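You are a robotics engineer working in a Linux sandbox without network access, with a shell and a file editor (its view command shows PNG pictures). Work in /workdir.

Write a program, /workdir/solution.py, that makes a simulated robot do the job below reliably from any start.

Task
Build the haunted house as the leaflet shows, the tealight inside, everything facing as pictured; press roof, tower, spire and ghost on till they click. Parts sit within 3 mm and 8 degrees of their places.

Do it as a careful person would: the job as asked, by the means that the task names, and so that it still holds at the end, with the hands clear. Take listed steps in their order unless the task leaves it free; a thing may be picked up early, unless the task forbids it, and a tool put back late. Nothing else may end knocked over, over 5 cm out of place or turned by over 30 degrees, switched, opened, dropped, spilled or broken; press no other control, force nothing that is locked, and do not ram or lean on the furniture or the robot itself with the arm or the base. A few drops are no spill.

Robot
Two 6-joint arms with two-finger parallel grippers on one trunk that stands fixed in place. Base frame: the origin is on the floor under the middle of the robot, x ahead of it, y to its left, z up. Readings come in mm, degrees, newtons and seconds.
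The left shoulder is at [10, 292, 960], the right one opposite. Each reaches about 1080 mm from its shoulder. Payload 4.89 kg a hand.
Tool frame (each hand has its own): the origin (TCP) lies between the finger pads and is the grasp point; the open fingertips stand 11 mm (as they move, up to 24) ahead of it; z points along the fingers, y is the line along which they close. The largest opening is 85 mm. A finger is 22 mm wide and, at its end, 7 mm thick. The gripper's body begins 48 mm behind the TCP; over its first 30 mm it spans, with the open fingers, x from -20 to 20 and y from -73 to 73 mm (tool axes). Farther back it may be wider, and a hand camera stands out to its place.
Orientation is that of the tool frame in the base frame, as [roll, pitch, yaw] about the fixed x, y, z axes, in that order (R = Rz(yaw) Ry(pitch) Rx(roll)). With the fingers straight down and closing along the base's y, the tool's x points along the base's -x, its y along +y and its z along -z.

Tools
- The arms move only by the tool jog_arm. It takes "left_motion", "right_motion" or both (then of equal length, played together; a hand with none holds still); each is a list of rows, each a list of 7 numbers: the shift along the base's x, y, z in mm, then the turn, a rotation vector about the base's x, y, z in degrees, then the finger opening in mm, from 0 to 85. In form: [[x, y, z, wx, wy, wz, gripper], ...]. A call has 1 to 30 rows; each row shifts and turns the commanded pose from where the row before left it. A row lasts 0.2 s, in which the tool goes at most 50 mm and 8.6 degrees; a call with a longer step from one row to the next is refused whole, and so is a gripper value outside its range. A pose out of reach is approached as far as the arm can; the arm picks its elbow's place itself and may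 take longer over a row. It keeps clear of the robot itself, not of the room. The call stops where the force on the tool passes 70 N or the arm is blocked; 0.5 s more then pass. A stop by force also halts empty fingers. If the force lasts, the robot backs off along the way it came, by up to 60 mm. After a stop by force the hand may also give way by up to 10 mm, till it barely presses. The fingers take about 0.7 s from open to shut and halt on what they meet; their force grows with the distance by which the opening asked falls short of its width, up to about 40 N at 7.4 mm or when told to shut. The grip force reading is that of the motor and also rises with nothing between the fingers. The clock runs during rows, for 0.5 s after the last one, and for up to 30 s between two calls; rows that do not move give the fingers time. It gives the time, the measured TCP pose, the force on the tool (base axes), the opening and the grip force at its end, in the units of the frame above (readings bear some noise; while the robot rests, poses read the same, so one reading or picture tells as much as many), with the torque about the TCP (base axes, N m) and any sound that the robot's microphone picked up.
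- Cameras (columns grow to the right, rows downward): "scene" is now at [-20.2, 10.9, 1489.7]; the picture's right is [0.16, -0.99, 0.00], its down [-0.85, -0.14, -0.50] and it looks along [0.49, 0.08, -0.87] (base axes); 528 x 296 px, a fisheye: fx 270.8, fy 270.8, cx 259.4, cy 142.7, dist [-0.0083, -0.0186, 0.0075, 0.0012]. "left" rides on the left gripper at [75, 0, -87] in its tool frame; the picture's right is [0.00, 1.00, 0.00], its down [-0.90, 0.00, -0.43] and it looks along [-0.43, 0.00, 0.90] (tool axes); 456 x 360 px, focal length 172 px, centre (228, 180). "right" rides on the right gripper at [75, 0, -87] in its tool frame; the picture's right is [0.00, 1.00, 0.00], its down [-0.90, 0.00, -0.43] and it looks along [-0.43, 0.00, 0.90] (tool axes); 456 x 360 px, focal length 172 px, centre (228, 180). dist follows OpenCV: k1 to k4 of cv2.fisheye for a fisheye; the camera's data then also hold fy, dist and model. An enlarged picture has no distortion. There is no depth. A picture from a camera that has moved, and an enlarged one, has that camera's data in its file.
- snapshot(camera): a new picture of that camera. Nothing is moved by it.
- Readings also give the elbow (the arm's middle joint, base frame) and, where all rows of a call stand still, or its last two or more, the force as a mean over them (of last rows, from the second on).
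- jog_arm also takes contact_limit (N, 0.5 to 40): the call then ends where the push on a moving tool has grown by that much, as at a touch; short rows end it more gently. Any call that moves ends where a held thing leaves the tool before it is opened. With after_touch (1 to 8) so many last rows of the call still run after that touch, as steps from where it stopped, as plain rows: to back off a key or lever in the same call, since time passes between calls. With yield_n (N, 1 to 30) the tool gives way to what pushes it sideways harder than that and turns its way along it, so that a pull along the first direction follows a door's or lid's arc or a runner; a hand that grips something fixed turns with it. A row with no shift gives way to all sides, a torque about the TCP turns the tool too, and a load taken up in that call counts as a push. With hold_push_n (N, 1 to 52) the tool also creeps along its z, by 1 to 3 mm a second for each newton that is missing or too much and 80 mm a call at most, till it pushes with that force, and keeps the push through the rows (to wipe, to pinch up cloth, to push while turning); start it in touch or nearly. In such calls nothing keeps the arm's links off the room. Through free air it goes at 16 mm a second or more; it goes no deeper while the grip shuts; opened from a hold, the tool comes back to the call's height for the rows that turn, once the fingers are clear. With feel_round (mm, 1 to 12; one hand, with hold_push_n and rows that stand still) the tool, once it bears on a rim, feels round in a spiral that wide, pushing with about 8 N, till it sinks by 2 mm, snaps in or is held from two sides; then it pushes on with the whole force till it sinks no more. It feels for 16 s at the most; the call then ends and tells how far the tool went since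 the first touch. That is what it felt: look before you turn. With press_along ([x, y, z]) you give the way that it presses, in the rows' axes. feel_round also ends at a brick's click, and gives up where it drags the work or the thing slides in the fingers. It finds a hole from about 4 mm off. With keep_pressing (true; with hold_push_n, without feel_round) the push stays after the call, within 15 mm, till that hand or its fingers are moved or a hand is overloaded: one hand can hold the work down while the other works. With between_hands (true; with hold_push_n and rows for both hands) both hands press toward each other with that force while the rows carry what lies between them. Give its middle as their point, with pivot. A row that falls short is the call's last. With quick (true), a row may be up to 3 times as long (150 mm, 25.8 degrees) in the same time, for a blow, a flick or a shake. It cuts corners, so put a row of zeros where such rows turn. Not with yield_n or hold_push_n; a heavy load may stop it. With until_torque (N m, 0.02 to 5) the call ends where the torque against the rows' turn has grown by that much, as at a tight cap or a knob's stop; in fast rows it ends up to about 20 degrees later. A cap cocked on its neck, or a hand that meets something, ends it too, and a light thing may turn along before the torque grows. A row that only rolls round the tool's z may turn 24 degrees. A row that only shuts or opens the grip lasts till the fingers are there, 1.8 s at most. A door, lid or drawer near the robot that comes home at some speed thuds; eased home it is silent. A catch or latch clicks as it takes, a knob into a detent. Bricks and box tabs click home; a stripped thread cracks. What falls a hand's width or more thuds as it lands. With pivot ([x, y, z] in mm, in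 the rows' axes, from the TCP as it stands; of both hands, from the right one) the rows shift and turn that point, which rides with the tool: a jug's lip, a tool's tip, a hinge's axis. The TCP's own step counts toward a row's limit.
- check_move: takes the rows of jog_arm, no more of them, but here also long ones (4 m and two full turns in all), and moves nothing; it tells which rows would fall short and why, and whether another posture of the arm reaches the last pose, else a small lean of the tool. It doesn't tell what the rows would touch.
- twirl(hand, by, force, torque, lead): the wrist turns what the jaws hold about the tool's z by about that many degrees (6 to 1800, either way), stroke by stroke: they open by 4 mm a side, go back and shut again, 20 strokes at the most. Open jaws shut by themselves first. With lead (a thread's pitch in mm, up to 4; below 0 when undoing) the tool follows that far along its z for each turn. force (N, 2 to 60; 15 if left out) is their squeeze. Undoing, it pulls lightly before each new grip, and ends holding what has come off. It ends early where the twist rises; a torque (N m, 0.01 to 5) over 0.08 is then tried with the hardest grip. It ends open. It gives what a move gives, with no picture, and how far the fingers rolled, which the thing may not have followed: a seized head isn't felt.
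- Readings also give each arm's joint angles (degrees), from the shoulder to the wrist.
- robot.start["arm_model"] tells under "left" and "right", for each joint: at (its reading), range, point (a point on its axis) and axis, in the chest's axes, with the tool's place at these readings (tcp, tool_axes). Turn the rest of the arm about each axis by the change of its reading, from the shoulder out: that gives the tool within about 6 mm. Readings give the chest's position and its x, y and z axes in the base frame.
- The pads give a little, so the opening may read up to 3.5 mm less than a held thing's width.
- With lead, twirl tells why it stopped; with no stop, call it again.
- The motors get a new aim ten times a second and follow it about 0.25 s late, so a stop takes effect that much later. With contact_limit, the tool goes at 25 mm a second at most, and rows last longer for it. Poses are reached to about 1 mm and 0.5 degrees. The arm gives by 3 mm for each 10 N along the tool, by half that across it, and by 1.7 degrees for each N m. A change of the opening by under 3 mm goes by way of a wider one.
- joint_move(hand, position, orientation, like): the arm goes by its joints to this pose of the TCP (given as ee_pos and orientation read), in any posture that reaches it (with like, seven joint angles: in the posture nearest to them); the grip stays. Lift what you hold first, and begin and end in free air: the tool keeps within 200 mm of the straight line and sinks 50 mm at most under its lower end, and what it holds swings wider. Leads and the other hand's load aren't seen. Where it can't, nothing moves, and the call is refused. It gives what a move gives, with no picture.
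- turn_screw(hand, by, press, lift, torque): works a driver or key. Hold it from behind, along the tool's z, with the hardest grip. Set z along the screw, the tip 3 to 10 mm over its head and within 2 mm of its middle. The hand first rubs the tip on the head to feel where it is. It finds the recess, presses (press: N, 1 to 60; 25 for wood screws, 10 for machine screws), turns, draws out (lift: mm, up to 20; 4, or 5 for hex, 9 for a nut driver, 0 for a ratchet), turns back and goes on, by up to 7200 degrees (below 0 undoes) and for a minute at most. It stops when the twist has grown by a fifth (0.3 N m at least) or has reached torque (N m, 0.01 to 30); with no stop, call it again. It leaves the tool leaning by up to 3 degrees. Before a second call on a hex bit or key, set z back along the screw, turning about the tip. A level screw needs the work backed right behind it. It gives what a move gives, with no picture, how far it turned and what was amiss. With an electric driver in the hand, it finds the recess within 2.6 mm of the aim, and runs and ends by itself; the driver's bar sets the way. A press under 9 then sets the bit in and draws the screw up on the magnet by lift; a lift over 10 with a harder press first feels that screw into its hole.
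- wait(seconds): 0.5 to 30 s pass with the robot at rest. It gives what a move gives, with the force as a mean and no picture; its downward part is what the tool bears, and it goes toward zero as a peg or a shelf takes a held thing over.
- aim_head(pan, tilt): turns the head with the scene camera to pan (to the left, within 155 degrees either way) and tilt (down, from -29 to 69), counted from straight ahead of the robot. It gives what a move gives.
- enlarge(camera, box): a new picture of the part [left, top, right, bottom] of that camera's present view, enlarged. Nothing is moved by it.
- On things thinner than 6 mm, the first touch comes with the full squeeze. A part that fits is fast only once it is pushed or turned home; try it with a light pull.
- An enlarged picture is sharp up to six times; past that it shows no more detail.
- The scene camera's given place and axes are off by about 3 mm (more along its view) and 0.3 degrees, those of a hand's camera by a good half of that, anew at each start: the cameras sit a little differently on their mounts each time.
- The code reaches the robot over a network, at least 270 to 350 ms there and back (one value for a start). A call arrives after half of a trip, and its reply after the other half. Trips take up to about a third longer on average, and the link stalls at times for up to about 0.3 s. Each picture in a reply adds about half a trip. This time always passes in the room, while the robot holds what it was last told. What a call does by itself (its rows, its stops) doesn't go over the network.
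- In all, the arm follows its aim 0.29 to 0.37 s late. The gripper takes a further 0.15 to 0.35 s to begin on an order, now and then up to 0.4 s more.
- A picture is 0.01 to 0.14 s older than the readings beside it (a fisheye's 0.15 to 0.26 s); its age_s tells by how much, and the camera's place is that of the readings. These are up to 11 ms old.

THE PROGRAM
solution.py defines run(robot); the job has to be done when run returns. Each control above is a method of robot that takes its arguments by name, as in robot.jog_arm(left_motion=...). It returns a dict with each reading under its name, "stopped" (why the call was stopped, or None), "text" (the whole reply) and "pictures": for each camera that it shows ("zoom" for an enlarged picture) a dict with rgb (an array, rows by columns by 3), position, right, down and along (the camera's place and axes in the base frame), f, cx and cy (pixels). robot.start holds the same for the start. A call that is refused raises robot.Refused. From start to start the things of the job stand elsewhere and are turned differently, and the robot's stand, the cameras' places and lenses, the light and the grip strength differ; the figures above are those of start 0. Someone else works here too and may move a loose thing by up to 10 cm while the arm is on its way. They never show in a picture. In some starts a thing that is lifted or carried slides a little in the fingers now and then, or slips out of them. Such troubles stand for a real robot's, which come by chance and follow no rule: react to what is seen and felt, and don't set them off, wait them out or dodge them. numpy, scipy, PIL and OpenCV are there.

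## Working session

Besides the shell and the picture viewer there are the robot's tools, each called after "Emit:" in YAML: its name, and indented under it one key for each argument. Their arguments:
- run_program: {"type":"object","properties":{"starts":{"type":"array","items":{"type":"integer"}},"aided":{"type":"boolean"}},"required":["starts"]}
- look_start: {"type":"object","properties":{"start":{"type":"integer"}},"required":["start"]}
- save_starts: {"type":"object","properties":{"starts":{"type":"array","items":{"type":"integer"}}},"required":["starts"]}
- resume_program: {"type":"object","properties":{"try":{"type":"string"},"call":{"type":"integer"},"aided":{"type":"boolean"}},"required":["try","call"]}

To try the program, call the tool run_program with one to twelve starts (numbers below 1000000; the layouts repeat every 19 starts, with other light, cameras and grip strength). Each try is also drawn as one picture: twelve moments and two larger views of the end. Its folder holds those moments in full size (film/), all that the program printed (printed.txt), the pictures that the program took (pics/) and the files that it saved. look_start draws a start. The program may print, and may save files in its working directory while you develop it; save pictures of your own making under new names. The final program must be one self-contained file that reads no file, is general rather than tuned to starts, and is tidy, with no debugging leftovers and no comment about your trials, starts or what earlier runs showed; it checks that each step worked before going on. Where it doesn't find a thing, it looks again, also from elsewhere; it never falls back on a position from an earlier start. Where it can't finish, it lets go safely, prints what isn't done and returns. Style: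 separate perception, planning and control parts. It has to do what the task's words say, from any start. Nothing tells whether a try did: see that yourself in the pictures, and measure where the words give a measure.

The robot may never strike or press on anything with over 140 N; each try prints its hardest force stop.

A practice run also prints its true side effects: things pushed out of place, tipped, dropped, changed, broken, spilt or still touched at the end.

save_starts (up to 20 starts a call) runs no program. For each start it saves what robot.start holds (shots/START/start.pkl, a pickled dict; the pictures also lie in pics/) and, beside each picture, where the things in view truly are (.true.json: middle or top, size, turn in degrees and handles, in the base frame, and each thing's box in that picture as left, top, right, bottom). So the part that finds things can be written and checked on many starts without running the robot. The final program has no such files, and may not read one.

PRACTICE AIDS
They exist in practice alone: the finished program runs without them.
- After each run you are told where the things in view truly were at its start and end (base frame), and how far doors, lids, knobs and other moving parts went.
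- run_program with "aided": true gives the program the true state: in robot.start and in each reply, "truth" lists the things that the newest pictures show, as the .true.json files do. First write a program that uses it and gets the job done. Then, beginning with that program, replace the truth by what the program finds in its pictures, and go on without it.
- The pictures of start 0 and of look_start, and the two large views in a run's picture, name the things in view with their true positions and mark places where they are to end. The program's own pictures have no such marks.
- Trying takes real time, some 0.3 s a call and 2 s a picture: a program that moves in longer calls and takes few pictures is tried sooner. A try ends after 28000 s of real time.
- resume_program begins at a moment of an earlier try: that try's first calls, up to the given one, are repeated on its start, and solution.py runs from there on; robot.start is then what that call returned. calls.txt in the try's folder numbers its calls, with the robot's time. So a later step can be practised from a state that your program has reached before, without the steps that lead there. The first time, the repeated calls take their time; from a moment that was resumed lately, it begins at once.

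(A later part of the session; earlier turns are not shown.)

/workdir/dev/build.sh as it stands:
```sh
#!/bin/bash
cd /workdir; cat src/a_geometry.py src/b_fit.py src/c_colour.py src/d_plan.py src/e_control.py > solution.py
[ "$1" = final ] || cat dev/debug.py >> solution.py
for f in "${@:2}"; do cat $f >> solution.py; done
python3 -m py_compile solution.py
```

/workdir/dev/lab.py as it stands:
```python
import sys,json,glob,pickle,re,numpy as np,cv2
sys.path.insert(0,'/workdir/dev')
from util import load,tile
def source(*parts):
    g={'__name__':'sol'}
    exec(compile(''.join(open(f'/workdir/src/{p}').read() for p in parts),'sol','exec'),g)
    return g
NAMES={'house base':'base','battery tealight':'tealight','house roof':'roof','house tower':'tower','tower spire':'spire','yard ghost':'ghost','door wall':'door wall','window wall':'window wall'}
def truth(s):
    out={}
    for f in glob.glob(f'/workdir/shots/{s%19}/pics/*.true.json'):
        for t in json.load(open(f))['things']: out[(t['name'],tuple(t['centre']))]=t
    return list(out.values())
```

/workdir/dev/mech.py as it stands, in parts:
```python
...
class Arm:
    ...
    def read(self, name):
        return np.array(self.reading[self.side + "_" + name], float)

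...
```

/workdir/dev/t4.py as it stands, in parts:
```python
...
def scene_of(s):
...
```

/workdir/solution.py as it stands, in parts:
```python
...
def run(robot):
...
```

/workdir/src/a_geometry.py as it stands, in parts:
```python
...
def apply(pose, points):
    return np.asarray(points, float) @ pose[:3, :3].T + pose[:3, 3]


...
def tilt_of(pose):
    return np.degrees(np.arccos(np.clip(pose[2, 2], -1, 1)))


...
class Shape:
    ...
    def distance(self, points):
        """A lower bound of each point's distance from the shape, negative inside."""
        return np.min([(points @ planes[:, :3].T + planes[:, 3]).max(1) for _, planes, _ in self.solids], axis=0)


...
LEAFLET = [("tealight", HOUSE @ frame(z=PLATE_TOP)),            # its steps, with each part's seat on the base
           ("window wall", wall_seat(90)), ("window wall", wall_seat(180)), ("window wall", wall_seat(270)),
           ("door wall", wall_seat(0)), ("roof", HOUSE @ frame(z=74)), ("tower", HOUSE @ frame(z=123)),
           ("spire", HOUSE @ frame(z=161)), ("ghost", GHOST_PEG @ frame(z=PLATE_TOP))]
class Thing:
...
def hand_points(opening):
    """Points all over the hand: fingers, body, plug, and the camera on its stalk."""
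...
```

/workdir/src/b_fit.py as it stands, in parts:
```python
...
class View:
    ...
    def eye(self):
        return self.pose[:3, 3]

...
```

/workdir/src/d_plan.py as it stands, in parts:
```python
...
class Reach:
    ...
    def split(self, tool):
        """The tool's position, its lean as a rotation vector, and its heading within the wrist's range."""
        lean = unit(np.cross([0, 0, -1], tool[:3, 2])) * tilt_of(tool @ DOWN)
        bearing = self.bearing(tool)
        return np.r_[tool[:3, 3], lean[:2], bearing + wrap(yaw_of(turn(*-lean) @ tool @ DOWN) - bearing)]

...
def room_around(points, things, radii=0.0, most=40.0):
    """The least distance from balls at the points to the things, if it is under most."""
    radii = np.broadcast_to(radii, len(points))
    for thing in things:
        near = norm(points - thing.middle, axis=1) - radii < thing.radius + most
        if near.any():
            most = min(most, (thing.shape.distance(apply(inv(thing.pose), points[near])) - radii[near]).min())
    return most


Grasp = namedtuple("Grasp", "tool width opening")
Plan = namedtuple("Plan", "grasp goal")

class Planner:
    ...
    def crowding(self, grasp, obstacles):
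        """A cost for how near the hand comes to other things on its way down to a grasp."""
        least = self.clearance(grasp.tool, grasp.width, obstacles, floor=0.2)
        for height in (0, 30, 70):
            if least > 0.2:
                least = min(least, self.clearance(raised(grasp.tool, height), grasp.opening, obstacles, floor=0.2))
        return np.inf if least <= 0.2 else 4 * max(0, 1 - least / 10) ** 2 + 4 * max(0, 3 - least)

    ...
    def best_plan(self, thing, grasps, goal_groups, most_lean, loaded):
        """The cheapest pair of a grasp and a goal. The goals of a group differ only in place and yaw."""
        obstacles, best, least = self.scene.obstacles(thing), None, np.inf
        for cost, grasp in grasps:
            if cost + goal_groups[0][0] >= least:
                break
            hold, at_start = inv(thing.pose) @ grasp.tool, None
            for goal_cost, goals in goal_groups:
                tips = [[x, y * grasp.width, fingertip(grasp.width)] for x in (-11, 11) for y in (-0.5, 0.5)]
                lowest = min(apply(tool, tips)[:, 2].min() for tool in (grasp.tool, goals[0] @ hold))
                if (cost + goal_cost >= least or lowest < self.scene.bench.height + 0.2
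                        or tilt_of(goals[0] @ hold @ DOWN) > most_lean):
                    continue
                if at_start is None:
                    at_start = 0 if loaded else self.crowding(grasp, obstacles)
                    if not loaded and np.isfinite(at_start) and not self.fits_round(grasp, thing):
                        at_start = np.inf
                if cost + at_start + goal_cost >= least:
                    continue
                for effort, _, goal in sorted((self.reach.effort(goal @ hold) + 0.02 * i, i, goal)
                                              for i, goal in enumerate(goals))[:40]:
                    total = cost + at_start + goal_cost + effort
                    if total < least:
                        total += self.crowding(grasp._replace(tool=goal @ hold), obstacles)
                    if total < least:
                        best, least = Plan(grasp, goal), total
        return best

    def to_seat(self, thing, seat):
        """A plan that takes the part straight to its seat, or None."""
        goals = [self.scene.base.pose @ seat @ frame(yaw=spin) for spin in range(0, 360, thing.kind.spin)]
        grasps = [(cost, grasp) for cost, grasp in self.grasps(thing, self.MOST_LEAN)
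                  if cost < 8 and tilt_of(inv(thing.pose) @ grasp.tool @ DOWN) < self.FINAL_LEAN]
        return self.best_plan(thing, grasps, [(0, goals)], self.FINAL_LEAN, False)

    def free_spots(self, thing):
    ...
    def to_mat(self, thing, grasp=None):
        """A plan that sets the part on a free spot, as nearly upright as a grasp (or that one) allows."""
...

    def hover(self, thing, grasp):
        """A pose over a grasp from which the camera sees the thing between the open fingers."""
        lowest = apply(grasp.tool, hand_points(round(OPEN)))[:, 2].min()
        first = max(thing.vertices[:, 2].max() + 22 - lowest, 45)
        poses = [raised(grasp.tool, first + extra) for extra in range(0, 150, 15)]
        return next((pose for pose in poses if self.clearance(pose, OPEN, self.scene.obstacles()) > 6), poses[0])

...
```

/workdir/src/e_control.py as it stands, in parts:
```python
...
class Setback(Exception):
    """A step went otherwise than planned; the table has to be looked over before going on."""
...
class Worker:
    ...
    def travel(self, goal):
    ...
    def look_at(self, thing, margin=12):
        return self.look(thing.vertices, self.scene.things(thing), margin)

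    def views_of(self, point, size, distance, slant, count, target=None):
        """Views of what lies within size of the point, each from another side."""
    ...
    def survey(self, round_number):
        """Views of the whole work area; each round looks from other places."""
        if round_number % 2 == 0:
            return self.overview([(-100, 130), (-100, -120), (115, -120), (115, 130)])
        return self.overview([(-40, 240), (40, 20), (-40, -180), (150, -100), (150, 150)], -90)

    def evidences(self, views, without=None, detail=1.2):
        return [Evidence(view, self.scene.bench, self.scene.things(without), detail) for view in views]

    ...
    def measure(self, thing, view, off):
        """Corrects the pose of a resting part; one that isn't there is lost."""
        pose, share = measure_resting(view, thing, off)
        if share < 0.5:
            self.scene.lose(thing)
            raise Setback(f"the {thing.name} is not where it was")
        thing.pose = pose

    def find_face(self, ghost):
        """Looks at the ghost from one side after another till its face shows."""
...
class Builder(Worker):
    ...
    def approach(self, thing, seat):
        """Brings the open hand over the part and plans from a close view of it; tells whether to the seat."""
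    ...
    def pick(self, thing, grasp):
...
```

```bash
cd /workdir && cat src/e_control.py
```

```text
# ======================================================================================
# Control
# ======================================================================================


class Setback(Exception):
    """A step went otherwise than planned; the table has to be looked over before going on."""


class Arm:
    """Moves one tool to absolute poses, keeping track of the pose that the robot was told."""

    def __init__(self, robot, side):
        self.robot, self.side, self.reading = robot, side, robot.start
        self.reach = Reach(robot.start, side)
        self.aim, self.opening = self.pose, OPEN
        self.clicked = False

    @property
    def pose(self):
        pose = frame(*self.reading[self.side + "_ee_pos"])
        pose[:3, :3] = Rotation.from_euler("xyz", self.reading[self.side + "_orientation"], degrees=True).as_matrix()
        return pose

    @property
    def width(self):
        return float(self.reading[self.side + "_gripper_width"])

    def jog(self, steps, **options):
        """Plays the steps with the present opening; tells whether they ended at a touch that was asked for."""
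        rows = [[*map(float, step), float(self.opening)] for step in steps]
        self.reading = self.robot.jog_arm(**{self.side + "_motion": rows}, **options)
        text, stopped = self.reading["text"], self.reading["stopped"]
        self.clicked |= any(line.startswith("heard") and ("snap" in line or "click" in line) for line in text.split("\n"))
        if stopped and "as much as was asked" in stopped:
            return True
        if stopped or "out of reach" in text:
            self.aim = self.pose
            raise Setback(stopped or "a pose was out of reach")
        return False

    def move(self, goal, speed=40.0, **options):
        """Goes to the goal, gently at both ends, with at most speed mm in a row."""
        length = self.reach.length(self.aim, goal, speed, 7.0)
        count = max(1, int(np.ceil(1.3 * length)) + (length > 0.5))
        middles = np.arange(count) + 0.5
        pace = np.minimum(1, np.minimum(middles, count - middles) / max(1, 0.22 * count))
        poses = [self.aim] + self.reach.between(self.aim, goal, np.cumsum(pace) / pace.sum()) + [goal]
        steps = [np.r_[b[:3, 3] - a[:3, 3], untwist(b @ inv(a))[3:]] for a, b in zip(poses, poses[1:])]
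        self.aim = goal
        return any(self.jog(steps[i:i + 30], **options) for i in range(0, len(steps), 30))

    def feel(self, rise, force, speed=4.0):
        """Goes straight up or down till the push has grown by force; tells whether it has."""
        touched = self.move(raised(self.aim, rise), speed, contact_limit=force)
        if touched:
            self.aim = raised(self.aim, self.pose[2, 3] - self.aim[2, 3])
        return touched

    def feel_round(self, force):
        """Searches in a small spiral for the hole that the held part bears on the rim of."""
        self.jog(np.zeros((4, 6)), hold_push_n=force, feel_round=4, press_along=[0, 0, -1])
        self.aim = self.pose

    def grip(self, opening):
        self.opening = opening
        self.jog(np.zeros((1, 6)))

    def align(self, goal, point, within=0.35):
        """Nudges the tool till a point that rides with it is over its goal, in spite of the joints' friction."""
        local = apply(inv(goal), point)
        for gain in (0.4, 0.6, 0.6, 0.6, 0.6, 0.6):
            miss, turned = point - apply(self.pose, local), untwist(goal @ inv(self.pose))[3:]
            if norm(miss[:2]) < within and abs(miss[2]) < 1.0 and norm(turned) < 0.6:
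                break
            aim = turn(*gain * turned) @ self.aim
            aim[:3, 3] = self.aim[:3, 3] + gain * (goal[:3, 3] - self.pose[:3, 3])
            self.move(aim)


class Worker:
    """Moves the right hand about the table and finds the things on it with the hand's camera."""

    def __init__(self, robot):
        self.robot, self.arm, self.scene = robot, Arm(robot, "right"), Scene()
        self.planner = Planner(self.arm.reach, self.scene)
        self.correction = np.eye(4)     # from the camera's given pose to its true one
        self.held = None

    def travel(self, goal):
        if self.held is None and self.arm.opening != OPEN:
            self.arm.grip(OPEN)
        route = self.planner.route(self.arm.aim, goal, self.arm.width if self.held else OPEN, self.held)
        if route is None:
            raise Setback("there is no clear way")
        for waypoint in route:
            if self.arm.reach.length(self.arm.aim, waypoint, 0.5, 0.2) > 1:
                self.arm.move(waypoint, 25 if self.held else 40)

    def picture(self, box, occluders=()):
        reply = self.robot.enlarge(camera="right", box=[int(round(value)) for value in box])
        fingers = Thing("fingers", self.arm.pose, finger_shape(self.arm.width))
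        return View(reply["pictures"]["zoom"], self.correction, [*occluders, fingers])

    def look(self, points, occluders, margin):
        """An enlarged view of the points and of margin mm around them."""
        camera = self.robot.start["pictures"]["right"]
        size = np.array(camera["rgb"].shape[1::-1])
        local = apply(inv(self.arm.pose @ CAMERA_MOUNT), points)
        pixels = [camera["cx"], camera["cy"]] + camera["f"] * local[:, :2] / np.maximum(local[:, 2:], 20)
        span = np.ptp(pixels, axis=0) + 2 * margin * camera["f"] / max(local[:, 2].mean(), 20)
        half = np.clip((span / size).max(), 1 / 6, 1) * size / 2
        middle = np.clip((pixels.min(0) + pixels.max(0)) / 2, half, size - half)
        return self.picture(np.r_[middle - half, middle + half], occluders)

    def look_at(self, thing, margin=12):
        return self.look(thing.vertices, self.scene.things(thing), margin)

    def views_of(self, point, size, distance, slant, count, target=None):
        """Views of what lies within size of the point, each from another side."""
        rays = []
        for _ in range(count):
            tool = self.planner.viewpoint(self.arm.aim, point, distance, slant, rays, target=target)
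            if tool is not None:
                self.travel(tool)
                view = self.look(point[None], self.scene.things(target), size)
                rays.append(unit(point - view.eye))
                yield view

    def overview(self, offsets, heading=0):
        """Wide views from above, of points at these offsets from the mat's middle."""
        bench, views = self.scene.bench, []
        width, height = self.robot.start["pictures"]["right"]["rgb"].shape[1::-1]
        for offset in offsets:
            point = np.r_[bench.middle + offset, bench.height]
            tool = self.planner.viewpoint(self.arm.aim, point, 430, 0, gaze=0, headings=[heading])
            if tool is not None:
                self.travel(tool)
                views.append(self.picture([width / 4, 0, 3 * width / 4, height / 2]))
        return views

    def survey(self, round_number):
        """Views of the whole work area; each round looks from other places."""
        if round_number % 2 == 0:
            return self.overview([(-100, 130), (-100, -120), (115, -120), (115, 130)])
        return self.overview([(-40, 240), (40, 20), (-40, -180), (150, -100), (150, 150)], -90)

    def evidences(self, views, without=None, detail=1.2):
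        return [Evidence(view, self.scene.bench, self.scene.things(without), detail) for view in views]

    def explore(self):
        """Finds the mat, the base, the rack and the loose parts, and calibrates the camera."""
        scene, bench = self.scene, self.scene.bench
        if not any(bench.find_mat(self.overview([offset])) for offset in ((0, 0), (-170, 60), (150, 100), (0, 280))):
            raise Setback("the mat is not in sight")
        for round_number in range(3):
            views = self.survey(round_number)
            bench.find_mat(views)
            bench.find_leaflet(views)
            match, base = find_standing(self.evidences(views), Thing("base", np.eye(4)), bench.height)
            scene.base, scene.rack = base if match > 0.35 else None, None
            if scene.base and (rack := find_rack(self.evidences(views), bench.height)):
                break
        else:
            raise Setback("the base or the rack is not in sight")
        scene.rack, *scene.loose = rack
        scene.lost = [Thing(name, np.eye(4)) for name in ("roof", "spire", "tower", "tealight", "ghost")]
        for thing in list(scene.lost):
            match, found = find_standing(self.evidences(views), thing, bench.height)
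            if match > 0.4:
                scene.settle(thing, found.pose)
        bench.find_clutter(views, scene.things())
        self.calibrate()
        self.seek_lost(views)

    def calibrate(self):
        """Measures the base, the table's height and how the camera sits on its mount."""
        scene = self.scene
        views = list(self.views_of(apply(scene.base.pose, [0, 0, 25]), 105, 250, 22, 5, scene.base))
        if len(views) < 3:
            raise Setback("the base cannot be seen from enough sides")
        pose, _ = measure_resting(views[0], scene.base)
        pose, share = fit(views, scene.base.shape, pose, (3, 3, 3, 0, 0, 3), camera_spread=(3, 3, 3, 0.3, 0.3, 0.3),
                          reaches=(3, 3, 2, 2, 1.5, 1, 1, 0.7, 0.5))
        if share < 0.7:
            raise Setback("the views of the base disagree")
        self.correction = inv(views[0].given) @ views[0].pose
        for thing in scene.things():
            thing.pose = raised(thing.pose, pose[2, 3] - scene.bench.height)
        scene.base.pose, scene.bench.height = pose, pose[2, 3]

    def review(self):
        """Looks the table over again and finds what has moved."""
        scene = self.scene
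        for round_number in range(3):
            views = self.survey(round_number)
            self.find_house(views)
            for thing in list(scene.loose):
                in_rack = scene.rack.shape.distance(apply(inv(scene.rack.pose), thing.pose[None, :3, 3]))[0] < 0
                if not in_rack and max(e.match(thing) for e in self.evidences(views, thing)) < 0.1:
                    scene.lose(thing)
            self.seek_lost(views)
            if not scene.lost:
                return

    def find_house(self, views):
        """Follows the base, with what is built on it, if it has been moved."""
        scene = self.scene
        house = merged("base", scene.house(), scene.base.pose)
        evidences = [Evidence(view, scene.bench, [scene.rack]) for view in views]
        match, found = find_standing(evidences, house, scene.bench.height)
        if match > max(evidence.match(house) for evidence in evidences) + 0.15:
            scene.base.pose = found.pose

    def seek_lost(self, views):
        """Takes a close look wherever the views show the colour of a lost part."""
        scene = self.scene
        for thing in list(scene.lost):
            spots = [spot for evidence in self.evidences(views) for spot in evidence.spots(thing, scene.bench.height + 15)]
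            visited = []
            for _, point in sorted(spots, key=lambda spot: -spot[0]):
                if thing in scene.lost and len(visited) < 3 and all(norm(point - other) > 45 for other in visited):
                    visited.append(point)
                    self.examine(thing, point)

    def examine(self, thing, point):
        """Looks for the part near the point from three sides, and notes how it stands or lies."""
        scene = self.scene
        views = list(self.views_of(point, thing.radius + 45, 260, 24, 3))
        evidences = self.evidences(views, detail=36 / thing.radius)
        options = []
        for standing, (_, found) in ((True, find_standing(evidences, thing, scene.bench.height)),
                                     (False, find_lying(evidences, thing, point[2]))):
            if found is not thing:
                pose = measure_resting(views[0], found, 3)[0] if standing else found.pose
                spread = (3, 3, 0, 0, 0, 5) if standing else (3, 3, 3, 6, 6, 6)
                pose, share = fit(views, thing.shape, pose, spread, frame(*found.middle), reaches=(2.5, 2, 1.5, 1, 0.7, 0.6))
                match = np.mean([evidence.match(thing.at(pose)) for evidence in evidences])
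                if share > 0.4 and match > 0.1 and thing.at(pose).vertices[:, 2].min() > scene.bench.height - 3:
                    options.append((share + match + 0.05 * standing, pose))
        if options:
            scene.settle(thing, max(options, key=lambda option: option[0])[1])

    def measure(self, thing, view, off):
        """Corrects the pose of a resting part; one that isn't there is lost."""
        pose, share = measure_resting(view, thing, off)
        if share < 0.5:
            self.scene.lose(thing)
            raise Setback(f"the {thing.name} is not where it was")
        thing.pose = pose

    def find_face(self, ghost):
        """Looks at the ghost from one side after another till its face shows."""
        votes = np.zeros(7)
        for view in self.views_of(ghost.middle, 35, 170, 38, 6, ghost):
            before = ghost.pose
            self.measure(ghost, view, 8)
            lobes = round(yaw_of(inv(before) @ ghost.pose) / (360 / 7))
            votes = np.roll(votes, -lobes) + face_votes(self.evidences([view], ghost, 5.0)[0], ghost)
            if votes.max() > max(14, 1.5 * np.sort(votes)[-2]):
                break
        if votes.max() < 5:
            raise Setback("the ghost's face is not in sight")
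        ghost.pose = ghost.pose @ frame(yaw=votes.argmax() * 360 / 7)


class Builder(Worker):
    """Picks the parts up and fits them, checking each step."""

    def __init__(self, robot):
        super().__init__(robot)
        self.grasp = None       # the grasp last made or tried
        self.sighting = None    # the held part's pose in the camera's frame

    def approach(self, thing, seat):
        """Brings the open hand over the part and plans from a close view of it; tells whether to the seat."""
        if thing.name == "ghost" and tilt_of(thing.pose) < 5:
            self.find_face(thing)
        for looks in range(4):
            to_seat = self.planner.to_seat(thing, seat)
            plan = to_seat or self.planner.to_mat(thing)
            if plan is None and looks:
                raise Setback(f"the {thing.name} cannot be gripped where it lies")
            if plan is None:
                for view in self.views_of(thing.middle, thing.radius + 15, 200, 20, 1, thing):
                    self.measure(thing, view, 8)
                continue
            hover = self.planner.hover(thing, plan.grasp)
            if looks and self.arm.reach.length(self.arm.aim, hover, 20, 20) < 1:
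                return plan, to_seat is not None
            self.travel(hover)
            if not looks:
                self.measure(thing, self.look_at(thing, 20), 8)
            looks_from = hover
        return plan, to_seat is not None

    def pick(self, thing, grasp):
        arm, self.grasp = self.arm, grasp
        arm.opening = grasp.opening
        arm.move(raised(grasp.tool, arm.aim[2, 3] - grasp.tool[2, 3]))
        blocked = arm.feel(grasp.tool[2, 3] + 2 - arm.aim[2, 3], 5, 5)
        expected = thing.middle
        if not blocked:
            self.measure(thing, self.look_at(thing), 3)
        if blocked or norm(thing.middle - expected) > 2.5:
            self.scene.lose(thing)
            raise Setback(f"the {thing.name} is not between the fingers")
        tool = frame(*(thing.middle - expected)) @ grasp.tool
        arm.move(tool)
        arm.align(tool, apply(tool, [0, 0, fingertip(grasp.width)]), 0.8)
        arm.grip(0)
        arm.jog(np.zeros((2, 6)))
        if not self.gripping():
            self.scene.lose(thing)
            raise Setback(f"the fingers missed the {thing.name}")
        view = self.look_at(thing)
        pose, share = fit([view], thing.shape, thing.pose, (1, 1, 0, 0, 0, 1.5), frame(*thing.middle))
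        thing.pose = pose if share > 0.5 else thing.pose
        self.held, self.sighting = thing, inv(view.pose) @ thing.pose
        arm.move(raised(arm.aim, 6), 4)
        thing.pose = raised(thing.pose, 6)

    def gripping(self):
        return 0.6 * self.grasp.width < self.arm.width < self.grasp.width + 5

    def measure_hold(self):
        """Looks how the part sits in the fingers now; gives its pose in the tool's frame."""
        arm, thing = self.arm, self.held
        if not self.gripping():
            raise Setback(f"the {thing.name} has slipped out")
        thing.pose = arm.pose @ CAMERA_MOUNT @ self.correction @ self.sighting
        view = self.look_at(thing, 14)
        thing.pose = view.pose @ self.sighting
        thing.pose, share = measure_held(view, thing, arm.pose @ frame(z=fingertip(arm.width) - 6))
        self.sighting = inv(view.pose) @ thing.pose
        return inv(arm.pose) @ thing.pose

    def measure_base(self):
        scene = self.scene
        view = self.look_at(scene.base, 8)
        pose, share = measure_resting(view, scene.base, 4)
        if share < 0.55:
            raise Setback("the base is not where it was")
        scene.base.pose = pose

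    def carry(self, goal, height):
        """Takes the held part to that height over a goal."""
        self.travel(raised(goal, height) @ inv(self.held.pose) @ self.arm.pose)

    def release(self):
        """Opens the fingers and draws the hand up out of the way."""
        arm = self.arm
        arm.grip(self.grasp.opening)
        arm.jog(np.zeros((1, 6)))
        self.held = None
        self.withdraw()

    def withdraw(self):
        arm = self.arm
        for rise in range(70, 200, 20):
            if self.planner.clearance(raised(arm.pose, rise), OPEN, self.scene.obstacles()) > 6:
                break
        else:
            rise = 70
        arm.move(raised(arm.aim, rise), 12)
        if norm(arm.pose[:3, 3] - arm.aim[:3, 3]) > 3:
            arm.aim = arm.pose
        arm.grip(OPEN)

    def set_down(self, goal):
        """Puts the held part on the mat."""
        arm, thing = self.arm, self.held
        self.carry(goal, 20)
        tool = goal @ inv(self.measure_hold())
        arm.move(raised(tool, 6), 8)
        arm.align(raised(tool, 6), apply(goal, [0, 0, 6]), 1.5)
        arm.feel(-12, 3, 1.5)
        thing.pose = goal
        self.release()
        if tilt_of(goal) > 5:
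            self.scene.lose(thing)
            self.examine(thing, thing.middle)

    def insert(self, goal):
        """Lowers the held part into its seat and presses it home."""
        arm, scene, thing = self.arm, self.scene, self.held
        seat, entry = inv(scene.base.pose) @ goal, thing.kind.entry
        self.carry(goal, entry + 18)
        for attempt in range(5):
            hold = self.measure_hold()
            self.measure_base()
            goal = scene.base.pose @ seat
            tool = goal @ inv(hold)
            if self.planner.clearance(tool, self.grasp.opening, scene.obstacles(thing)) < 0.2:
                raise Setback(f"the {thing.name} has slid too far in the fingers")

            def gap():
                return (inv(goal) @ arm.pose @ hold)[2, 3]

            arm.clicked = False
            arm.move(raised(tool, entry + 4), 8)
            arm.align(raised(tool, entry + 4), apply(goal, [0, 0, entry + 4]))
            arm.feel(-entry - 9, 5, 3)
            if gap() > entry - 2 and attempt:
                arm.feel_round(10)
            if gap() < entry - 2 or arm.clicked:
                for force in (14, 28) if thing.kind.clicks else (8,) * (gap() > 1):
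                    arm.feel(-max(gap(), 0) - 12, force, 1.5)
                    if arm.clicked:
                        break
            if arm.clicked or gap() < 1.5:
                thing.pose = goal
                return self.release()
            arm.move(raised(arm.aim, entry + 18 - gap()), 6)
            arm.aim = arm.pose
        raise Setback(f"the {thing.name} does not go into its seat")

    def check_seat(self, thing, seat):
        """Looks whether the part just let go sits in its seat, if need be from other sides."""
        goal = thing.pose
        for view in itertools.chain([self.look_at(thing)], self.views_of(thing.middle, thing.radius + 10, 200, 30, 2, thing)):
            pose, share = fit([view], thing.shape, goal, (1.5, 1.5, 1, 1, 1, 2), frame(*thing.middle))
            if share > 0.5 and self.scene.sits(thing.at(pose), seat):
                return
        self.scene.lose(thing)
        raise Setback(f"the {thing.name} is not in its seat")

    def fit_part(self, name, seat):
        """One attempt at a step of the leaflet; tells whether the part is fitted."""
        scene = self.scene
        parts = [thing for thing in scene.loose if thing.name == name]
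        if not parts:
            raise Setback(f"no {name} is in sight")
        thing = next((part for part in parts if scene.sits(part, seat)), None)
        if thing is None or thing.kind.clicks:
            thing = min(parts, key=lambda part: (part is not self.last, -part.middle[0]))
            self.last = thing
            plan, to_seat = self.approach(thing, seat)
            self.pick(thing, plan.grasp)
            if not to_seat:
                self.set_down(plan.goal)
                return False
            self.insert(plan.goal)
            self.check_seat(thing, seat)
        scene.loose.remove(thing)
        scene.seated.append((name, seat))
        return True

    def let_go(self):
        """Frees the hand safely: a part still in it goes onto the mat."""
        arm, thing = self.arm, self.held
        if thing and self.gripping():
            hold = self.measure_hold()
            plan = self.planner.to_mat(thing, self.grasp._replace(tool=thing.pose @ inv(hold)))
            if plan:
                return self.set_down(plan.goal)
            arm.feel(self.scene.bench.height - thing.vertices[:, 2].min(), 4)
        if thing:
            self.scene.lose(thing)
        if arm.opening != OPEN:
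            self.release()

    def persist(self, action, attempts):
        """Repeats the action till it tells of success, putting things in order after each setback."""
        troubled = False
        for _ in range(attempts):
            try:
                if troubled:
                    self.let_go()
                    if self.explored:
                        self.review()
                troubled = False
                if action():
                    return True
            except (Setback, self.robot.Refused) as setback:
                print("setback:", setback)
                troubled = True
        return False

    def build(self):
        """Follows the leaflet; gives the names of the parts that are not fitted."""
        self.last, self.explored = None, False
        self.explored = self.persist(lambda: self.explore() or True, 3)
        for name, seat in LEAFLET if self.explored else ():
            if not self.persist(lambda: self.fit_part(name, seat), 10):
                break
        self.persist(self.stand_clear, 2)
        return [name for name, _ in LEAFLET[len(self.scene.seated):]]

    def stand_clear(self):
        self.let_go()
        self.travel(tool_pose(520, self.scene.bench.middle[1] + 40, self.scene.bench.height + 340))
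        return True


def run(robot):
    Arm(robot, "left").move(tool_pose(450, 400, 1080))
    missing = Builder(robot).build()
    print("not fitted: " + ", ".join(missing) if missing else "the haunted house is built")
```

```bash
cd /workdir/dev && sed -i "s/^globals().update(source(\(.*\)))$/globals().update({k:v for k,v in source(\1).items() if k!='__name__'})/" t4.py && head -4 t4.py && (timeout 550 python3 t4.py 0 1 2 3 4 5 6 7 8 9 > /tmp/a.txt 2>&1 & timeout 550 python3 t4.py 10 11 12 13 14 15 16 17 18 > /tmp/b.txt 2>&1; wait); cat /tmp/a.txt /tmp/b.txt
```

```text
from lab import *
import time
globals().update({k:v for k,v in source('a_geometry.py','b_fit.py','c_colour.py','d_plan.py').items() if k!='__name__'})
def scene_of(s):
0: spire(lean 0 c 22/15 o17 3 4s) ghost(lean 0 c 40/10 o17 3 5s) 16
1: roof(lean 20 c 14/30 o17 3 1s) ghost(lean 0 c 3/7 o17 3 35s) 46
2: tealight(lean 10 c 20/4 o17 3 33s) roof(lean 10 c 8/32 o17 3 2s) spire(lean 0 c 40/15 o17 3 4s) ghost*(lean 30 c 15/40 o17 3 40s) ghost(lean 0 c 35/4 o17 3 20s) 104
3: roof(lean 10 c 32/32 o17 3 1s) spire(lean 0 c 6/15 o17 3 11s) ghost(lean 0 c 32/10 o17 3 5s) 24
4: roof(lean 0 c 5/34 o17 3 3s) spire(lean 10 c 8/15 o17 3 13s) ghost(lean 0 c 4/4 o17 3 13s) 35
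5: tealight(lean 0 c 36/6 o17 3 5s) ghost(lean 20 c 2/2 o9 3 30s) 44
6: tealight(lean 10 c 2/2 o9 3 30s) roof(lean 10 c 15/32 o17 3 1s) spire(lean 0 c 8/15 o17 3 5s) ghost(lean 0 c 40/4 o17 3 5s) 44
7: tealight(lean 0 c 7/6 o17 3 7s) spire(lean 20 c 11/15 o17 3 10s) ghost*(lean 30 c 11/22 o17 3 47s) ghost(lean 0 c 23/10 o17 3 10s) 77
8: tealight(lean 0 c 19/6 o17 3 5s) roof(lean 10 c 29/32 o17 3 1s) ghost(lean 0 c 40/4 o17 3 5s) 18
9: tealight(lean 10 c 2/3 o17 3 104s) roof(lean 20 c 14/30 o17 3 2s) ghost(lean 0 c 33/4 o17 3 10s) 121
10: roof(lean 10 c 22/32 o17 3 1s) tower(lean 20 c 18/11 o17 3 2s) spire(lean 0 c 26/15 o17 3 4s) ghost(lean 0 c 12/10 o17 3 6s) 20
11: ghost(lean 0 c 37/10 o17 3 11s) 22
12: tower(lean 10 c 13/13 o17 3 1s) ghost*(lean 30 c 11/20 o17 3 45s) ghost(lean 0 c 24/10 o17 3 7s) 62
13: tealight(lean 0 c 40/6 o17 3 4s) roof(lean 10 c 7/32 o17 3 3s) spire(lean 0 c 27/15 o17 3 4s) ghost(lean 0 c 15/10 o17 3 5s) 21
14: tealight(lean 0 c 40/6 o17 3 4s) roof(lean 20 c 29/30 o17 3 2s) tower(lean 10 c 10/13 o17 3 2s) spire(lean 10 c 11/15 o17 3 7s) ghost(lean 0 c 40/4 o17 3 8s) 27
15: roof(lean 10 c 16/32 o17 3 1s) tower*(lean 30 c 6/40 o17 3 7s) spire(lean 0 c 40/15 o17 3 5s) ghost(lean 0 c 11/6 o17 3 18s) 38
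16: tealight(lean 0 c 30/6 o17 3 6s) spire(lean 0 c 12/15 o17 3 8s) ghost(lean 0 c 40/4 o17 3 9s) 31
17: roof(lean 10 c 5/32 o17 3 5s) ghost(lean 0 c 24/10 o17 3 4s) 20
18: tealight(lean 0 c 30/6 o17 3 5s) roof(lean 20 c 6/30 o17 3 4s) tower(lean 10 c 28/13 o17 3 1s) ghost(lean 0 c 23/4 o17 3 8s) 22
```

```bash
cd /workdir/dev && python3 - <<'E'
import sys; sys.argv=['x']
exec(open('t4.py').read().split("if __name__")[0])
print(len(hand_points(50)))
import cProfile,pstats
sc,pl=scene_of(9)
th=[t for t in sc.loose if t.name=='tealight'][0]
cProfile.run('pl.to_seat(th,LEAFLET[0][1])','/tmp/p')
pstats.Stats('/tmp/p').sort_stats('cumtime').print_stats(22)
E
```

```text
3359
Mon Dec 21 20:18:15 2026    /tmp/p

         12480310 function calls (12453518 primitive calls) in 110.677 seconds

   Ordered by: cumulative time
   List reduced from 170 to 22 due to restriction <22>

   ncalls  tottime  percall  cumtime  percall filename:lineno(function)
        1    0.000    0.000  110.677  110.677 {built-in method builtins.exec}
        1    0.001    0.001  110.677  110.677 <string>:1(<module>)
        1    0.043    0.043  110.676  110.676 sol:1028(to_seat)
        1    0.327    0.327  109.986  109.986 sol:1000(best_plan)
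    10595    0.130    0.000  102.676    0.010 sol:964(crowding)
    11915    0.354    0.000  102.480    0.009 sol:957(clearance)
    23057   16.902    0.001   89.890    0.004 sol:933(room_around)
   953877   39.446    0.000   39.446    0.000 {method 'reduce' of 'numpy.ufunc' objects}
    58342   12.368    0.000   34.502    0.001 sol:177(distance)
   143102    0.302    0.000   19.451    0.000 {method 'max' of 'numpy.ndarray' objects}
    11915    1.869    0.000   11.250    0.001 sol:903(links)
   424937    8.963    0.000    9.372    0.000 sol:42(apply)
     9288    0.092    0.000    4.690    0.001 sol:899(effort)
65162/38378    0.131    0.000    4.687    0.000 {built-in method builtins.sorted}
     9300    0.080    0.000    4.591    0.000 sol:1019(<genexpr>)
     9288    0.374    0.000    3.857    0.000 sol:884(split)
   306925    0.344    0.000    3.717    0.000 sol:327(middle)
```

```bash
cd /workdir && python3 - <<'E'
import re
p='src/a_geometry.py'; s=open(p).read()
s=s.replace("""        return np.min([(points @ planes[:, :3].T + planes[:, 3]).max(1) for _, planes, _ in self.solids], axis=0)""",
"""        return np.min([(planes[:, :3] @ points.T + planes[:, 3:]).max(0) for _, planes, _ in self.solids], axis=0)""")
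open(p,'w').write(s)
p='src/d_plan.py'; s=open(p).read()
s=s.replace("""    radii = np.broadcast_to(radii, len(points))
    for thing in things:
        near = norm(points - thing.middle, axis=1) - radii < thing.radius + most
        if near.any():
            most = min(most, (thing.shape.distance(apply(inv(thing.pose), points[near])) - radii[near]).min())
    return most
""","""    radii, squares = np.broadcast_to(radii, len(points)), np.einsum("ij,ij->i", points, points)
    for thing in things:
        middle = thing.middle
        near = squares - points @ (2 * middle) + middle @ middle < (thing.radius + max(most, 0) + radii.max()) ** 2
        if near.any():
            most = min(most, (thing.shape.distance(apply(inv(thing.pose), points[near])) - radii[near]).min())
    return most
""")
s=s.replace("""        obstacles, best, least = self.scene.obstacles(thing), None, np.inf
""","""        obstacles, best, least, known = self.scene.obstacles(thing), None, np.inf, {}

        def crowding_at(grasp, tool):
            key = (*tool.round(2).flat, grasp.opening)
            if key not in known:
                known[key] = self.crowding(grasp._replace(tool=tool), obstacles)
            return known[key]

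""")
s=s.replace("total += self.crowding(grasp._replace(tool=goal @ hold), obstacles)","total += crowding_at(grasp, goal @ hold)")
s=s.replace("at_start = 0 if loaded else self.crowding(grasp, obstacles)","at_start = 0 if loaded else crowding_at(grasp, grasp.tool)")
open(p,'w').write(s)
E
cd dev; export OMP_NUM_THREADS=1 OPENBLAS_NUM_THREADS=1; (timeout 550 python3 t4.py 1 2 5 > /tmp/a.txt 2>&1 & timeout 550 python3 t4.py 9 7 12 > /tmp/b.txt 2>&1; wait); cat /tmp/a.txt /tmp/b.txt
```

```text
1: roof(lean 20 c 14/30 o17 3 1s) ghost(lean 0 c 3/7 o17 3 15s) 20
2: tealight(lean 10 c 20/4 o17 3 8s) roof(lean 10 c 8/32 o17 3 1s) ghost*(lean 30 c 15/40 o17 3 16s) ghost(lean 0 c 35/4 o17 3 8s) 36
5: ghost(lean 20 c 2/2 o9 3 12s) 16
9: tealight(lean 10 c 2/3 o17 3 16s) roof(lean 20 c 14/30 o17 3 1s) ghost(lean 0 c 33/4 o17 3 4s) 23
7: spire(lean 20 c 11/15 o17 3 3s) ghost*(lean 30 c 11/22 o17 3 20s) ghost(lean 0 c 23/10 o17 3 4s) 31
12: tower(lean 10 c 13/13 o17 3 0s) ghost*(lean 30 c 11/20 o17 3 20s) 26
```

```bash
cd /workdir && python3 - <<'E'
p='src/e_control.py'; s=open(p).read()
a=s.index("    def approach(self, thing, seat):"); b=s.index("    def pick(self, thing, grasp):")
s=s[:a]+'''    def approach(self, thing, seat):
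        """Plans from a close view of the part, and brings the open hand over it."""
        if thing.name == "ghost" and tilt_of(thing.pose) < 5:
            self.find_face(thing)
        elif plan := self.planner.plan(thing, seat):
            self.travel(self.planner.hover(thing, plan.grasp))
            self.measure(thing, self.look_at(thing, 20), 8)
        else:
            for view in self.views_of(thing.middle, thing.radius + 15, 200, 20, 1, thing):
                self.measure(thing, view, 8)
        plan = self.planner.plan(thing, seat)
        if plan is None:
            raise Setback(f"the {thing.name} cannot be gripped where it lies")
        self.travel(self.planner.hover(thing, plan.grasp))
        return plan

'''+s[b:]
s=s.replace("""            plan, to_seat = self.approach(thing, seat)
            self.pick(thing, plan.grasp)
            if not to_seat:""","""            plan = self.approach(thing, seat)
            self.pick(thing, plan.grasp)
            if not plan.final:""")
s=s.replace("""        self.sighting = None    # the held part's pose in the camera's frame
""","""        self.sighting = None    # the held part's pose in the camera's frame
        self.last = None        # the part last worked on
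        self.explored = False
""")
s=s.replace("        self.last, self.explored = None, False\n","")
open(p,'w').write(s)
p='src/d_plan.py'; s=open(p).read()
s=s.replace('Plan = namedtuple("Plan", "grasp goal")','Plan = namedtuple("Plan", "grasp goal final", defaults=[False])     # final: the goal is the part\'s seat')
s=s.replace('''        return self.best_plan(thing, grasps, [(0, goals)], self.FINAL_LEAN, False)
''','''        plan = self.best_plan(thing, grasps, [(0, goals)], self.FINAL_LEAN, False)
        return plan and plan._replace(final=True)
''')
s=s.replace('''    def hover(self, thing, grasp):''','''    def plan(self, thing, seat):
        return self.to_seat(thing, seat) or self.to_mat(thing)

    def hover(self, thing, grasp):''')
open(p,'w').write(s)
E
dev/build.sh dev && echo ok
```

```text
ok
```

Emit:
run_program:
  starts: [0]
  aided: true

```text
start 0: the program ran to its end; ended at 219 s after 81 calls; force stops 0; side effects: none; picture: runs/013_start0/film.png
truly, at the start (base frame, mm): house base middle [837.0, -216.0, 780.0], turned -1.0 degrees; door wall middle [689.0, -88.0, 778.0], turned -90.0 degrees; window wall middle [734.0, -88.0, 778.0], turned -90.0 degrees; window wall middle [779.0, -88.0, 778.0], turned -90.0 degrees; window wall middle [824.0, -88.0, 778.0], turned -90.0 degrees; battery tealight middle [588.0, -78.0, 757.0], turned 43.0 degrees; house roof middle [654.0, -205.0, 768.0], turned 57.0 degrees; house tower middle [677.0, -343.0, 762.0], turned -53.0 degrees; tower spire middle [611.0, -398.0, 770.0], turned 178.0 degrees; yard ghost middle [547.0, -154.0, 761.0], turned -19.0 degrees; grinning pumpkin middle [636.0, 72.0, 755.0], turned -76.0 degrees; toy candle middle [738.0, 102.0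, 770.0], turned -90.0 degrees; top hat middle [631.0, 157.0, 753.0], turned -90.0 degrees; picket fence middle [781.0, 64.0, 766.0], turned -90.0 degrees; picket fence middle [781.0, 140.0, 766.0], turned -90.0 degrees; grave cross middle [836.0, 64.0, 779.0], turned -90.0 degrees
truly, at the end (base frame, mm): house base middle [837.0, -292.0, 780.0], turned 1.0 degrees; door wall middle [689.0, -88.0, 778.0], turned -90.0 degrees; window wall middle [734.0, -88.0, 778.0], turned -90.0 degrees; window wall middle [779.0, -88.0, 778.0], turned -90.0 degrees; window wall middle [824.0, -88.0, 778.0], turned -90.0 degrees; battery tealight middle [588.0, -78.0, 757.0], turned 43.0 degrees; house roof middle [654.0, -205.0, 768.0], turned 57.0 degrees; house tower middle [677.0, -343.0, 762.0], turned -53.0 degrees; tower spire middle [611.0, -398.0, 770.0], turned 178.0 degrees; yard ghost middle [547.0, -154.0, 761.0], turned -19.0 degrees; raven middle [610.0, 234.0, 757.0], turned -102.0 degrees; top hat middle [631.0, 157.0, 753.0], turned -90.0 degrees; grinning pumpkin middle [636.0, 72.0, 755.0], turned -76.0 degrees
setback: the views of the base disagree
setback: the base or the rack is not in sight
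setback: the base or the rack is not in sight
not fitted: tealight, window wall, window wall, window wall, door wall, roof, tower, spire, ghost
```

```bash
cd /workdir && cat runs/013_start0/log.txt | cut -c1-260; ls runs/013_start0 runs/013_start0/pics | head -80; cat runs/013_start0/calls.txt | cut -c1-150 | head -50
```

```text
  standing base 0.8 [836.0 -216.1 740.0 yaw -0.8 tilt 0.0] 1.9s
  standing window wall 0.6 [686.9 -84.7 743.0 yaw -90.3 tilt 0.0] 4.7s
  standing roof 0.87 [652.7 -205.0 740.0 yaw 57.4 tilt 0.0] 0.6s
  standing spire 0.77 [609.6 -397.9 740.0 yaw 0.0 tilt 0.0] 0.2s
  standing tower 0.68 [675.1 -342.4 740.0 yaw 39.3 tilt 0.0] 0.2s
  standing tealight 0.94 [585.7 -76.0 740.0 yaw 0.0 tilt 0.0] 0.2s
  standing ghost 0.82 [544.8 -152.1 740.0 yaw 1.6 tilt 0.0] 0.3s
  rest base [835.4 -215.3 740.0 yaw -1.0 tilt 0.0] share 0.82 moved [-0.6, 0.82, 0.0] -0.25 ov001 [([837.0, -292.0, 780.0], 1.0, 0)]
  fit calibrate [836.6 -215.8 740.2 yaw -1.3 tilt 0.0] share 0.62 change [1.26, -0.49, 0.21, 0.0, 0.0, -0.27] ov002
!!! SETBACK 80.2 the views of the base disagree
  standing base 0.24 [832.2 -355.1 740.0 yaw -2.6 tilt 0.0] 2.0s
  standing base 0.83 [837.3 -291.7 740.0 yaw 0.9 tilt 0.0] 3.2s
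  standing window wall -1.0 [0.0 0.0 0.0 yaw 0.0 tilt 0.0] 0.1s
  standing base 0.0 [590.5 -20.0 740.0 yaw 164.5 tilt 0.0] 3.1s
!!! SETBACK 143.2 the base or the rack is not in sight
  standing base 0.7 [835.2 -291.1 740.0 yaw 1.6 tilt 0.0] 1.9s
  standing window wall -1.0 [0.0 0.0 0.0 yaw 0.0 tilt 0.0] 0.1s
  standing base 0.0 [964.9 177.5 740.0 yaw 94.7 tilt 0.0] 5.8s
  standing base 0.71 [835.2 -291.8 740.0 yaw 1.4 tilt 0.0] 2.0s
  standing window wall -1.0 [0.0 0.0 0.0 yaw 0.0 tilt 0.0] 0.1s
!!! SETBACK 210.5 the base or the rack is not in sight
runs/013_start0:
calls.txt
film
film.png
log.txt
ov001_base.jpg
ov002_calibrate.jpg
pics
printed.txt
solution.py

runs/013_start0/pics:
000_left.json
000_left.png
000_right.json
000_right.png
000_scene.json
000_scene.png
004_zoom.json
004_zoom.png
006_zoom.json
006_zoom.png
009_zoom.json
009_zoom.png
011_zoom.json
011_zoom.png
014_zoom.json
014_zoom.png
017_zoom.json
017_zoom.png
020_zoom.json
020_zoom.png
024_zoom.json
024_zoom.png
029_zoom.json
029_zoom.png
033_zoom.json
033_zoom.png
036_zoom.json
036_zoom.png
038_zoom.json
038_zoom.png
041_zoom.json
041_zoom.png
043_zoom.json
043_zoom.png
046_zoom.json
046_zoom.png
049_zoom.json
049_zoom.png
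051_zoom.json
051_zoom.png
054_zoom.json
054_zoom.png
056_zoom.json
056_zoom.png
058_zoom.json
058_zoom.png
062_zoom.json
062_zoom.png
064_zoom.json
064_zoom.png
066_zoom.json
066_zoom.png
069_zoom.json
069_zoom.png
072_zoom.json
072_zoom.png
074_zoom.json
074_zoom.png
076_zoom.json
076_zoom.png
079_zoom.json
079_zoom.png
081_zoom.json
081_zoom.png
084_zoom.json
084_zoom.png
086_zoom.json
086_zoom.png
1 4.0 s jog_arm
2 7.3 s jog_arm
3 7.7 s enlarge
4 10.7 s jog_arm
5 11.1 s enlarge
6 14.5 s jog_arm
7 14.9 s enlarge
8 17.6 s jog_arm
9 18.0 s enlarge
10 21.1 s jog_arm
11 21.4 s enlarge
12 36.1 s jog_arm
13 36.6 s enlarge
14 44.0 s jog_arm
15 44.5 s enlarge
16 51.9 s jog_arm
17 56.9 s jog_arm
18 57.2 s enlarge
19 64.9 s jog_arm
20 69.7 s jog_arm
21 70.1 s enlarge
22 77.6 s jog_arm
23 80.2 s jog_arm
24 80.6 s enlarge
25 85.7 s jog_arm
26 86.1 s enlarge
27 89.0 s jog_arm
28 89.5 s enlarge
29 92.9 s jog_arm
30 93.4 s enlarge
31 96.0 s jog_arm
32 96.4 s enlarge
33 99.4 s jog_arm
34 99.8 s enlarge
35 108.9 s jog_arm
36 109.2 s enlarge
37 112.5 s jog_arm
38 113.0 s enlarge
39 115.6 s jog_arm
40 116.0 s enlarge
41 118.5 s jog_arm
42 118.8 s enlarge
43 121.7 s jog_arm
44 122.0 s enlarge
45 132.7 s jog_arm
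46 133.1 s enlarge
47 136.6 s jog_arm
48 137.0 s enlarge
49 139.7 s jog_arm
50 140.0 s enlarge
```

```bash
cd /workdir && python3 - <<'E'
p='src/e_control.py'; s=open(p).read()
s=s.replace("""            views = self.survey(round_number)
            bench.find_mat(views)
            bench.find_leaflet(views)
            match, base = find_standing(self.evidences(views), Thing("base", np.eye(4)), bench.height)
            scene.base, scene.rack = base if match > 0.35 else None, None
""","""            views = self.survey(round_number)
            scene.base, scene.rack, scene.loose = None, None, []
            bench.find_mat(views)
            bench.find_leaflet(views)
            match, base = find_standing(self.evidences(views), Thing("base", np.eye(4)), bench.height)
            scene.base = base if match > 0.35 else None
""")
open(p,'w').write(s)
E
dev/build.sh dev && echo ok
```

```text
ok
```

Emit:
run_program:
  starts: [0]
  aided: true

```text
start 0: the program crashed; ended at 137 s after 52 calls; force stops 0; side effects: hh light is still touched; picture: runs/014_start0/film.png
truly, at the start (base frame, mm): house base middle [837.0, -216.0, 780.0], turned -1.0 degrees; door wall middle [689.0, -88.0, 778.0], turned -90.0 degrees; window wall middle [734.0, -88.0, 778.0], turned -90.0 degrees; window wall middle [779.0, -88.0, 778.0], turned -90.0 degrees; window wall middle [824.0, -88.0, 778.0], turned -90.0 degrees; battery tealight middle [588.0, -78.0, 757.0], turned 43.0 degrees; house roof middle [654.0, -205.0, 768.0], turned 57.0 degrees; house tower middle [677.0, -343.0, 762.0], turned -53.0 degrees; tower spire middle [611.0, -398.0, 770.0], turned 178.0 degrees; yard ghost middle [547.0, -154.0, 761.0], turned -19.0 degrees;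 grinning pumpkin middle [636.0, 72.0, 755.0], turned -76.0 degrees; toy candle middle [738.0, 102.0, 770.0], turned -90.0 degrees; top hat middle [631.0, 157.0, 753.0], turned -90.0 degrees; picket fence middle [781.0, 64.0, 766.0], turned -90.0 degrees; picket fence middle [781.0, 140.0, 766.0], turned -90.0 degrees; grave cross middle [836.0, 64.0, 779.0], turned -90.0 degrees
truly, at the end (base frame, mm): house base middle [837.0, -216.0, 780.0], turned -1.0 degrees; door wall middle [689.0, -88.0, 778.0], turned -90.0 degrees; window wall middle [734.0, -88.0, 778.0], turned -90.0 degrees; window wall middle [779.0, -88.0, 778.0], turned -90.0 degrees; window wall middle [824.0, -88.0, 778.0], turned -90.0 degrees; battery tealight middle [813.0, -205.0, 767.0], turned 42.0 degrees; house roof middle [654.0, -205.0, 768.0], turned 57.0 degrees; house tower middle [677.0, -343.0, 762.0], turned -53.0 degrees; tower spire middle [611.0, -398.0, 770.0], turned 178.0 degrees; yard ghost middle [547.0, -154.0, 761.0], turned -19.0 degrees; leaflet middle [1061.0, -275.0, 873.0], turned -90.0 degrees; grave cross middle [836.0, 64.0, 779.0], turned -90.0 degrees; picket fence middle [781.0, 64.0, 766.0], turned -90.0 degrees; toy candle middle [738.0, 102.0, 770.0], turned -90.0 degrees; grinning pumpkin middle [636.0, 72.0, 755.0], turned -76.0 degrees; gravestone middle [836.0, 140.0, 776.0], turned -90.0 degrees
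Traceback (most recent call last):
  File "solution.py", line 1622, in run
    missing = Builder(robot).build()
  File "solution.py", line 1609, in build
    if not self.persist(lambda: self.fit_part(name, seat), 10):
           ~~~~~~~~~~~~^^^^^^^^^^^^^^^^^^^^^^^^^^^^^^^^^^^^^^^
  File "solution.py", line 1598, in persist
    if action():
       ~~~~~~^^
  File "solution.py", line 1609, in <lambda>
    if not self.persist(lambda: self.fit_part(name, seat), 10):
                                ~~~~~~~~~~~~~^^^^^^^^^^^^
  File "solution.py", line 1651, in g
    r = f(*a, **k)
  File "solution.py", line 1568, in fit_part
    self.insert(plan.goal)
    ~~~~~~~~~~~^^^^^^^^^^^
  File "solution.py", line 1532, in insert
    for force in (14, 28) if thing.kind.clicks else (8,) * (gap() > 1):
                                                    ~~~~~^~~~~~~~~~~~~
TypeError: can't multiply sequence by non-int of type 'numpy.bool'
```

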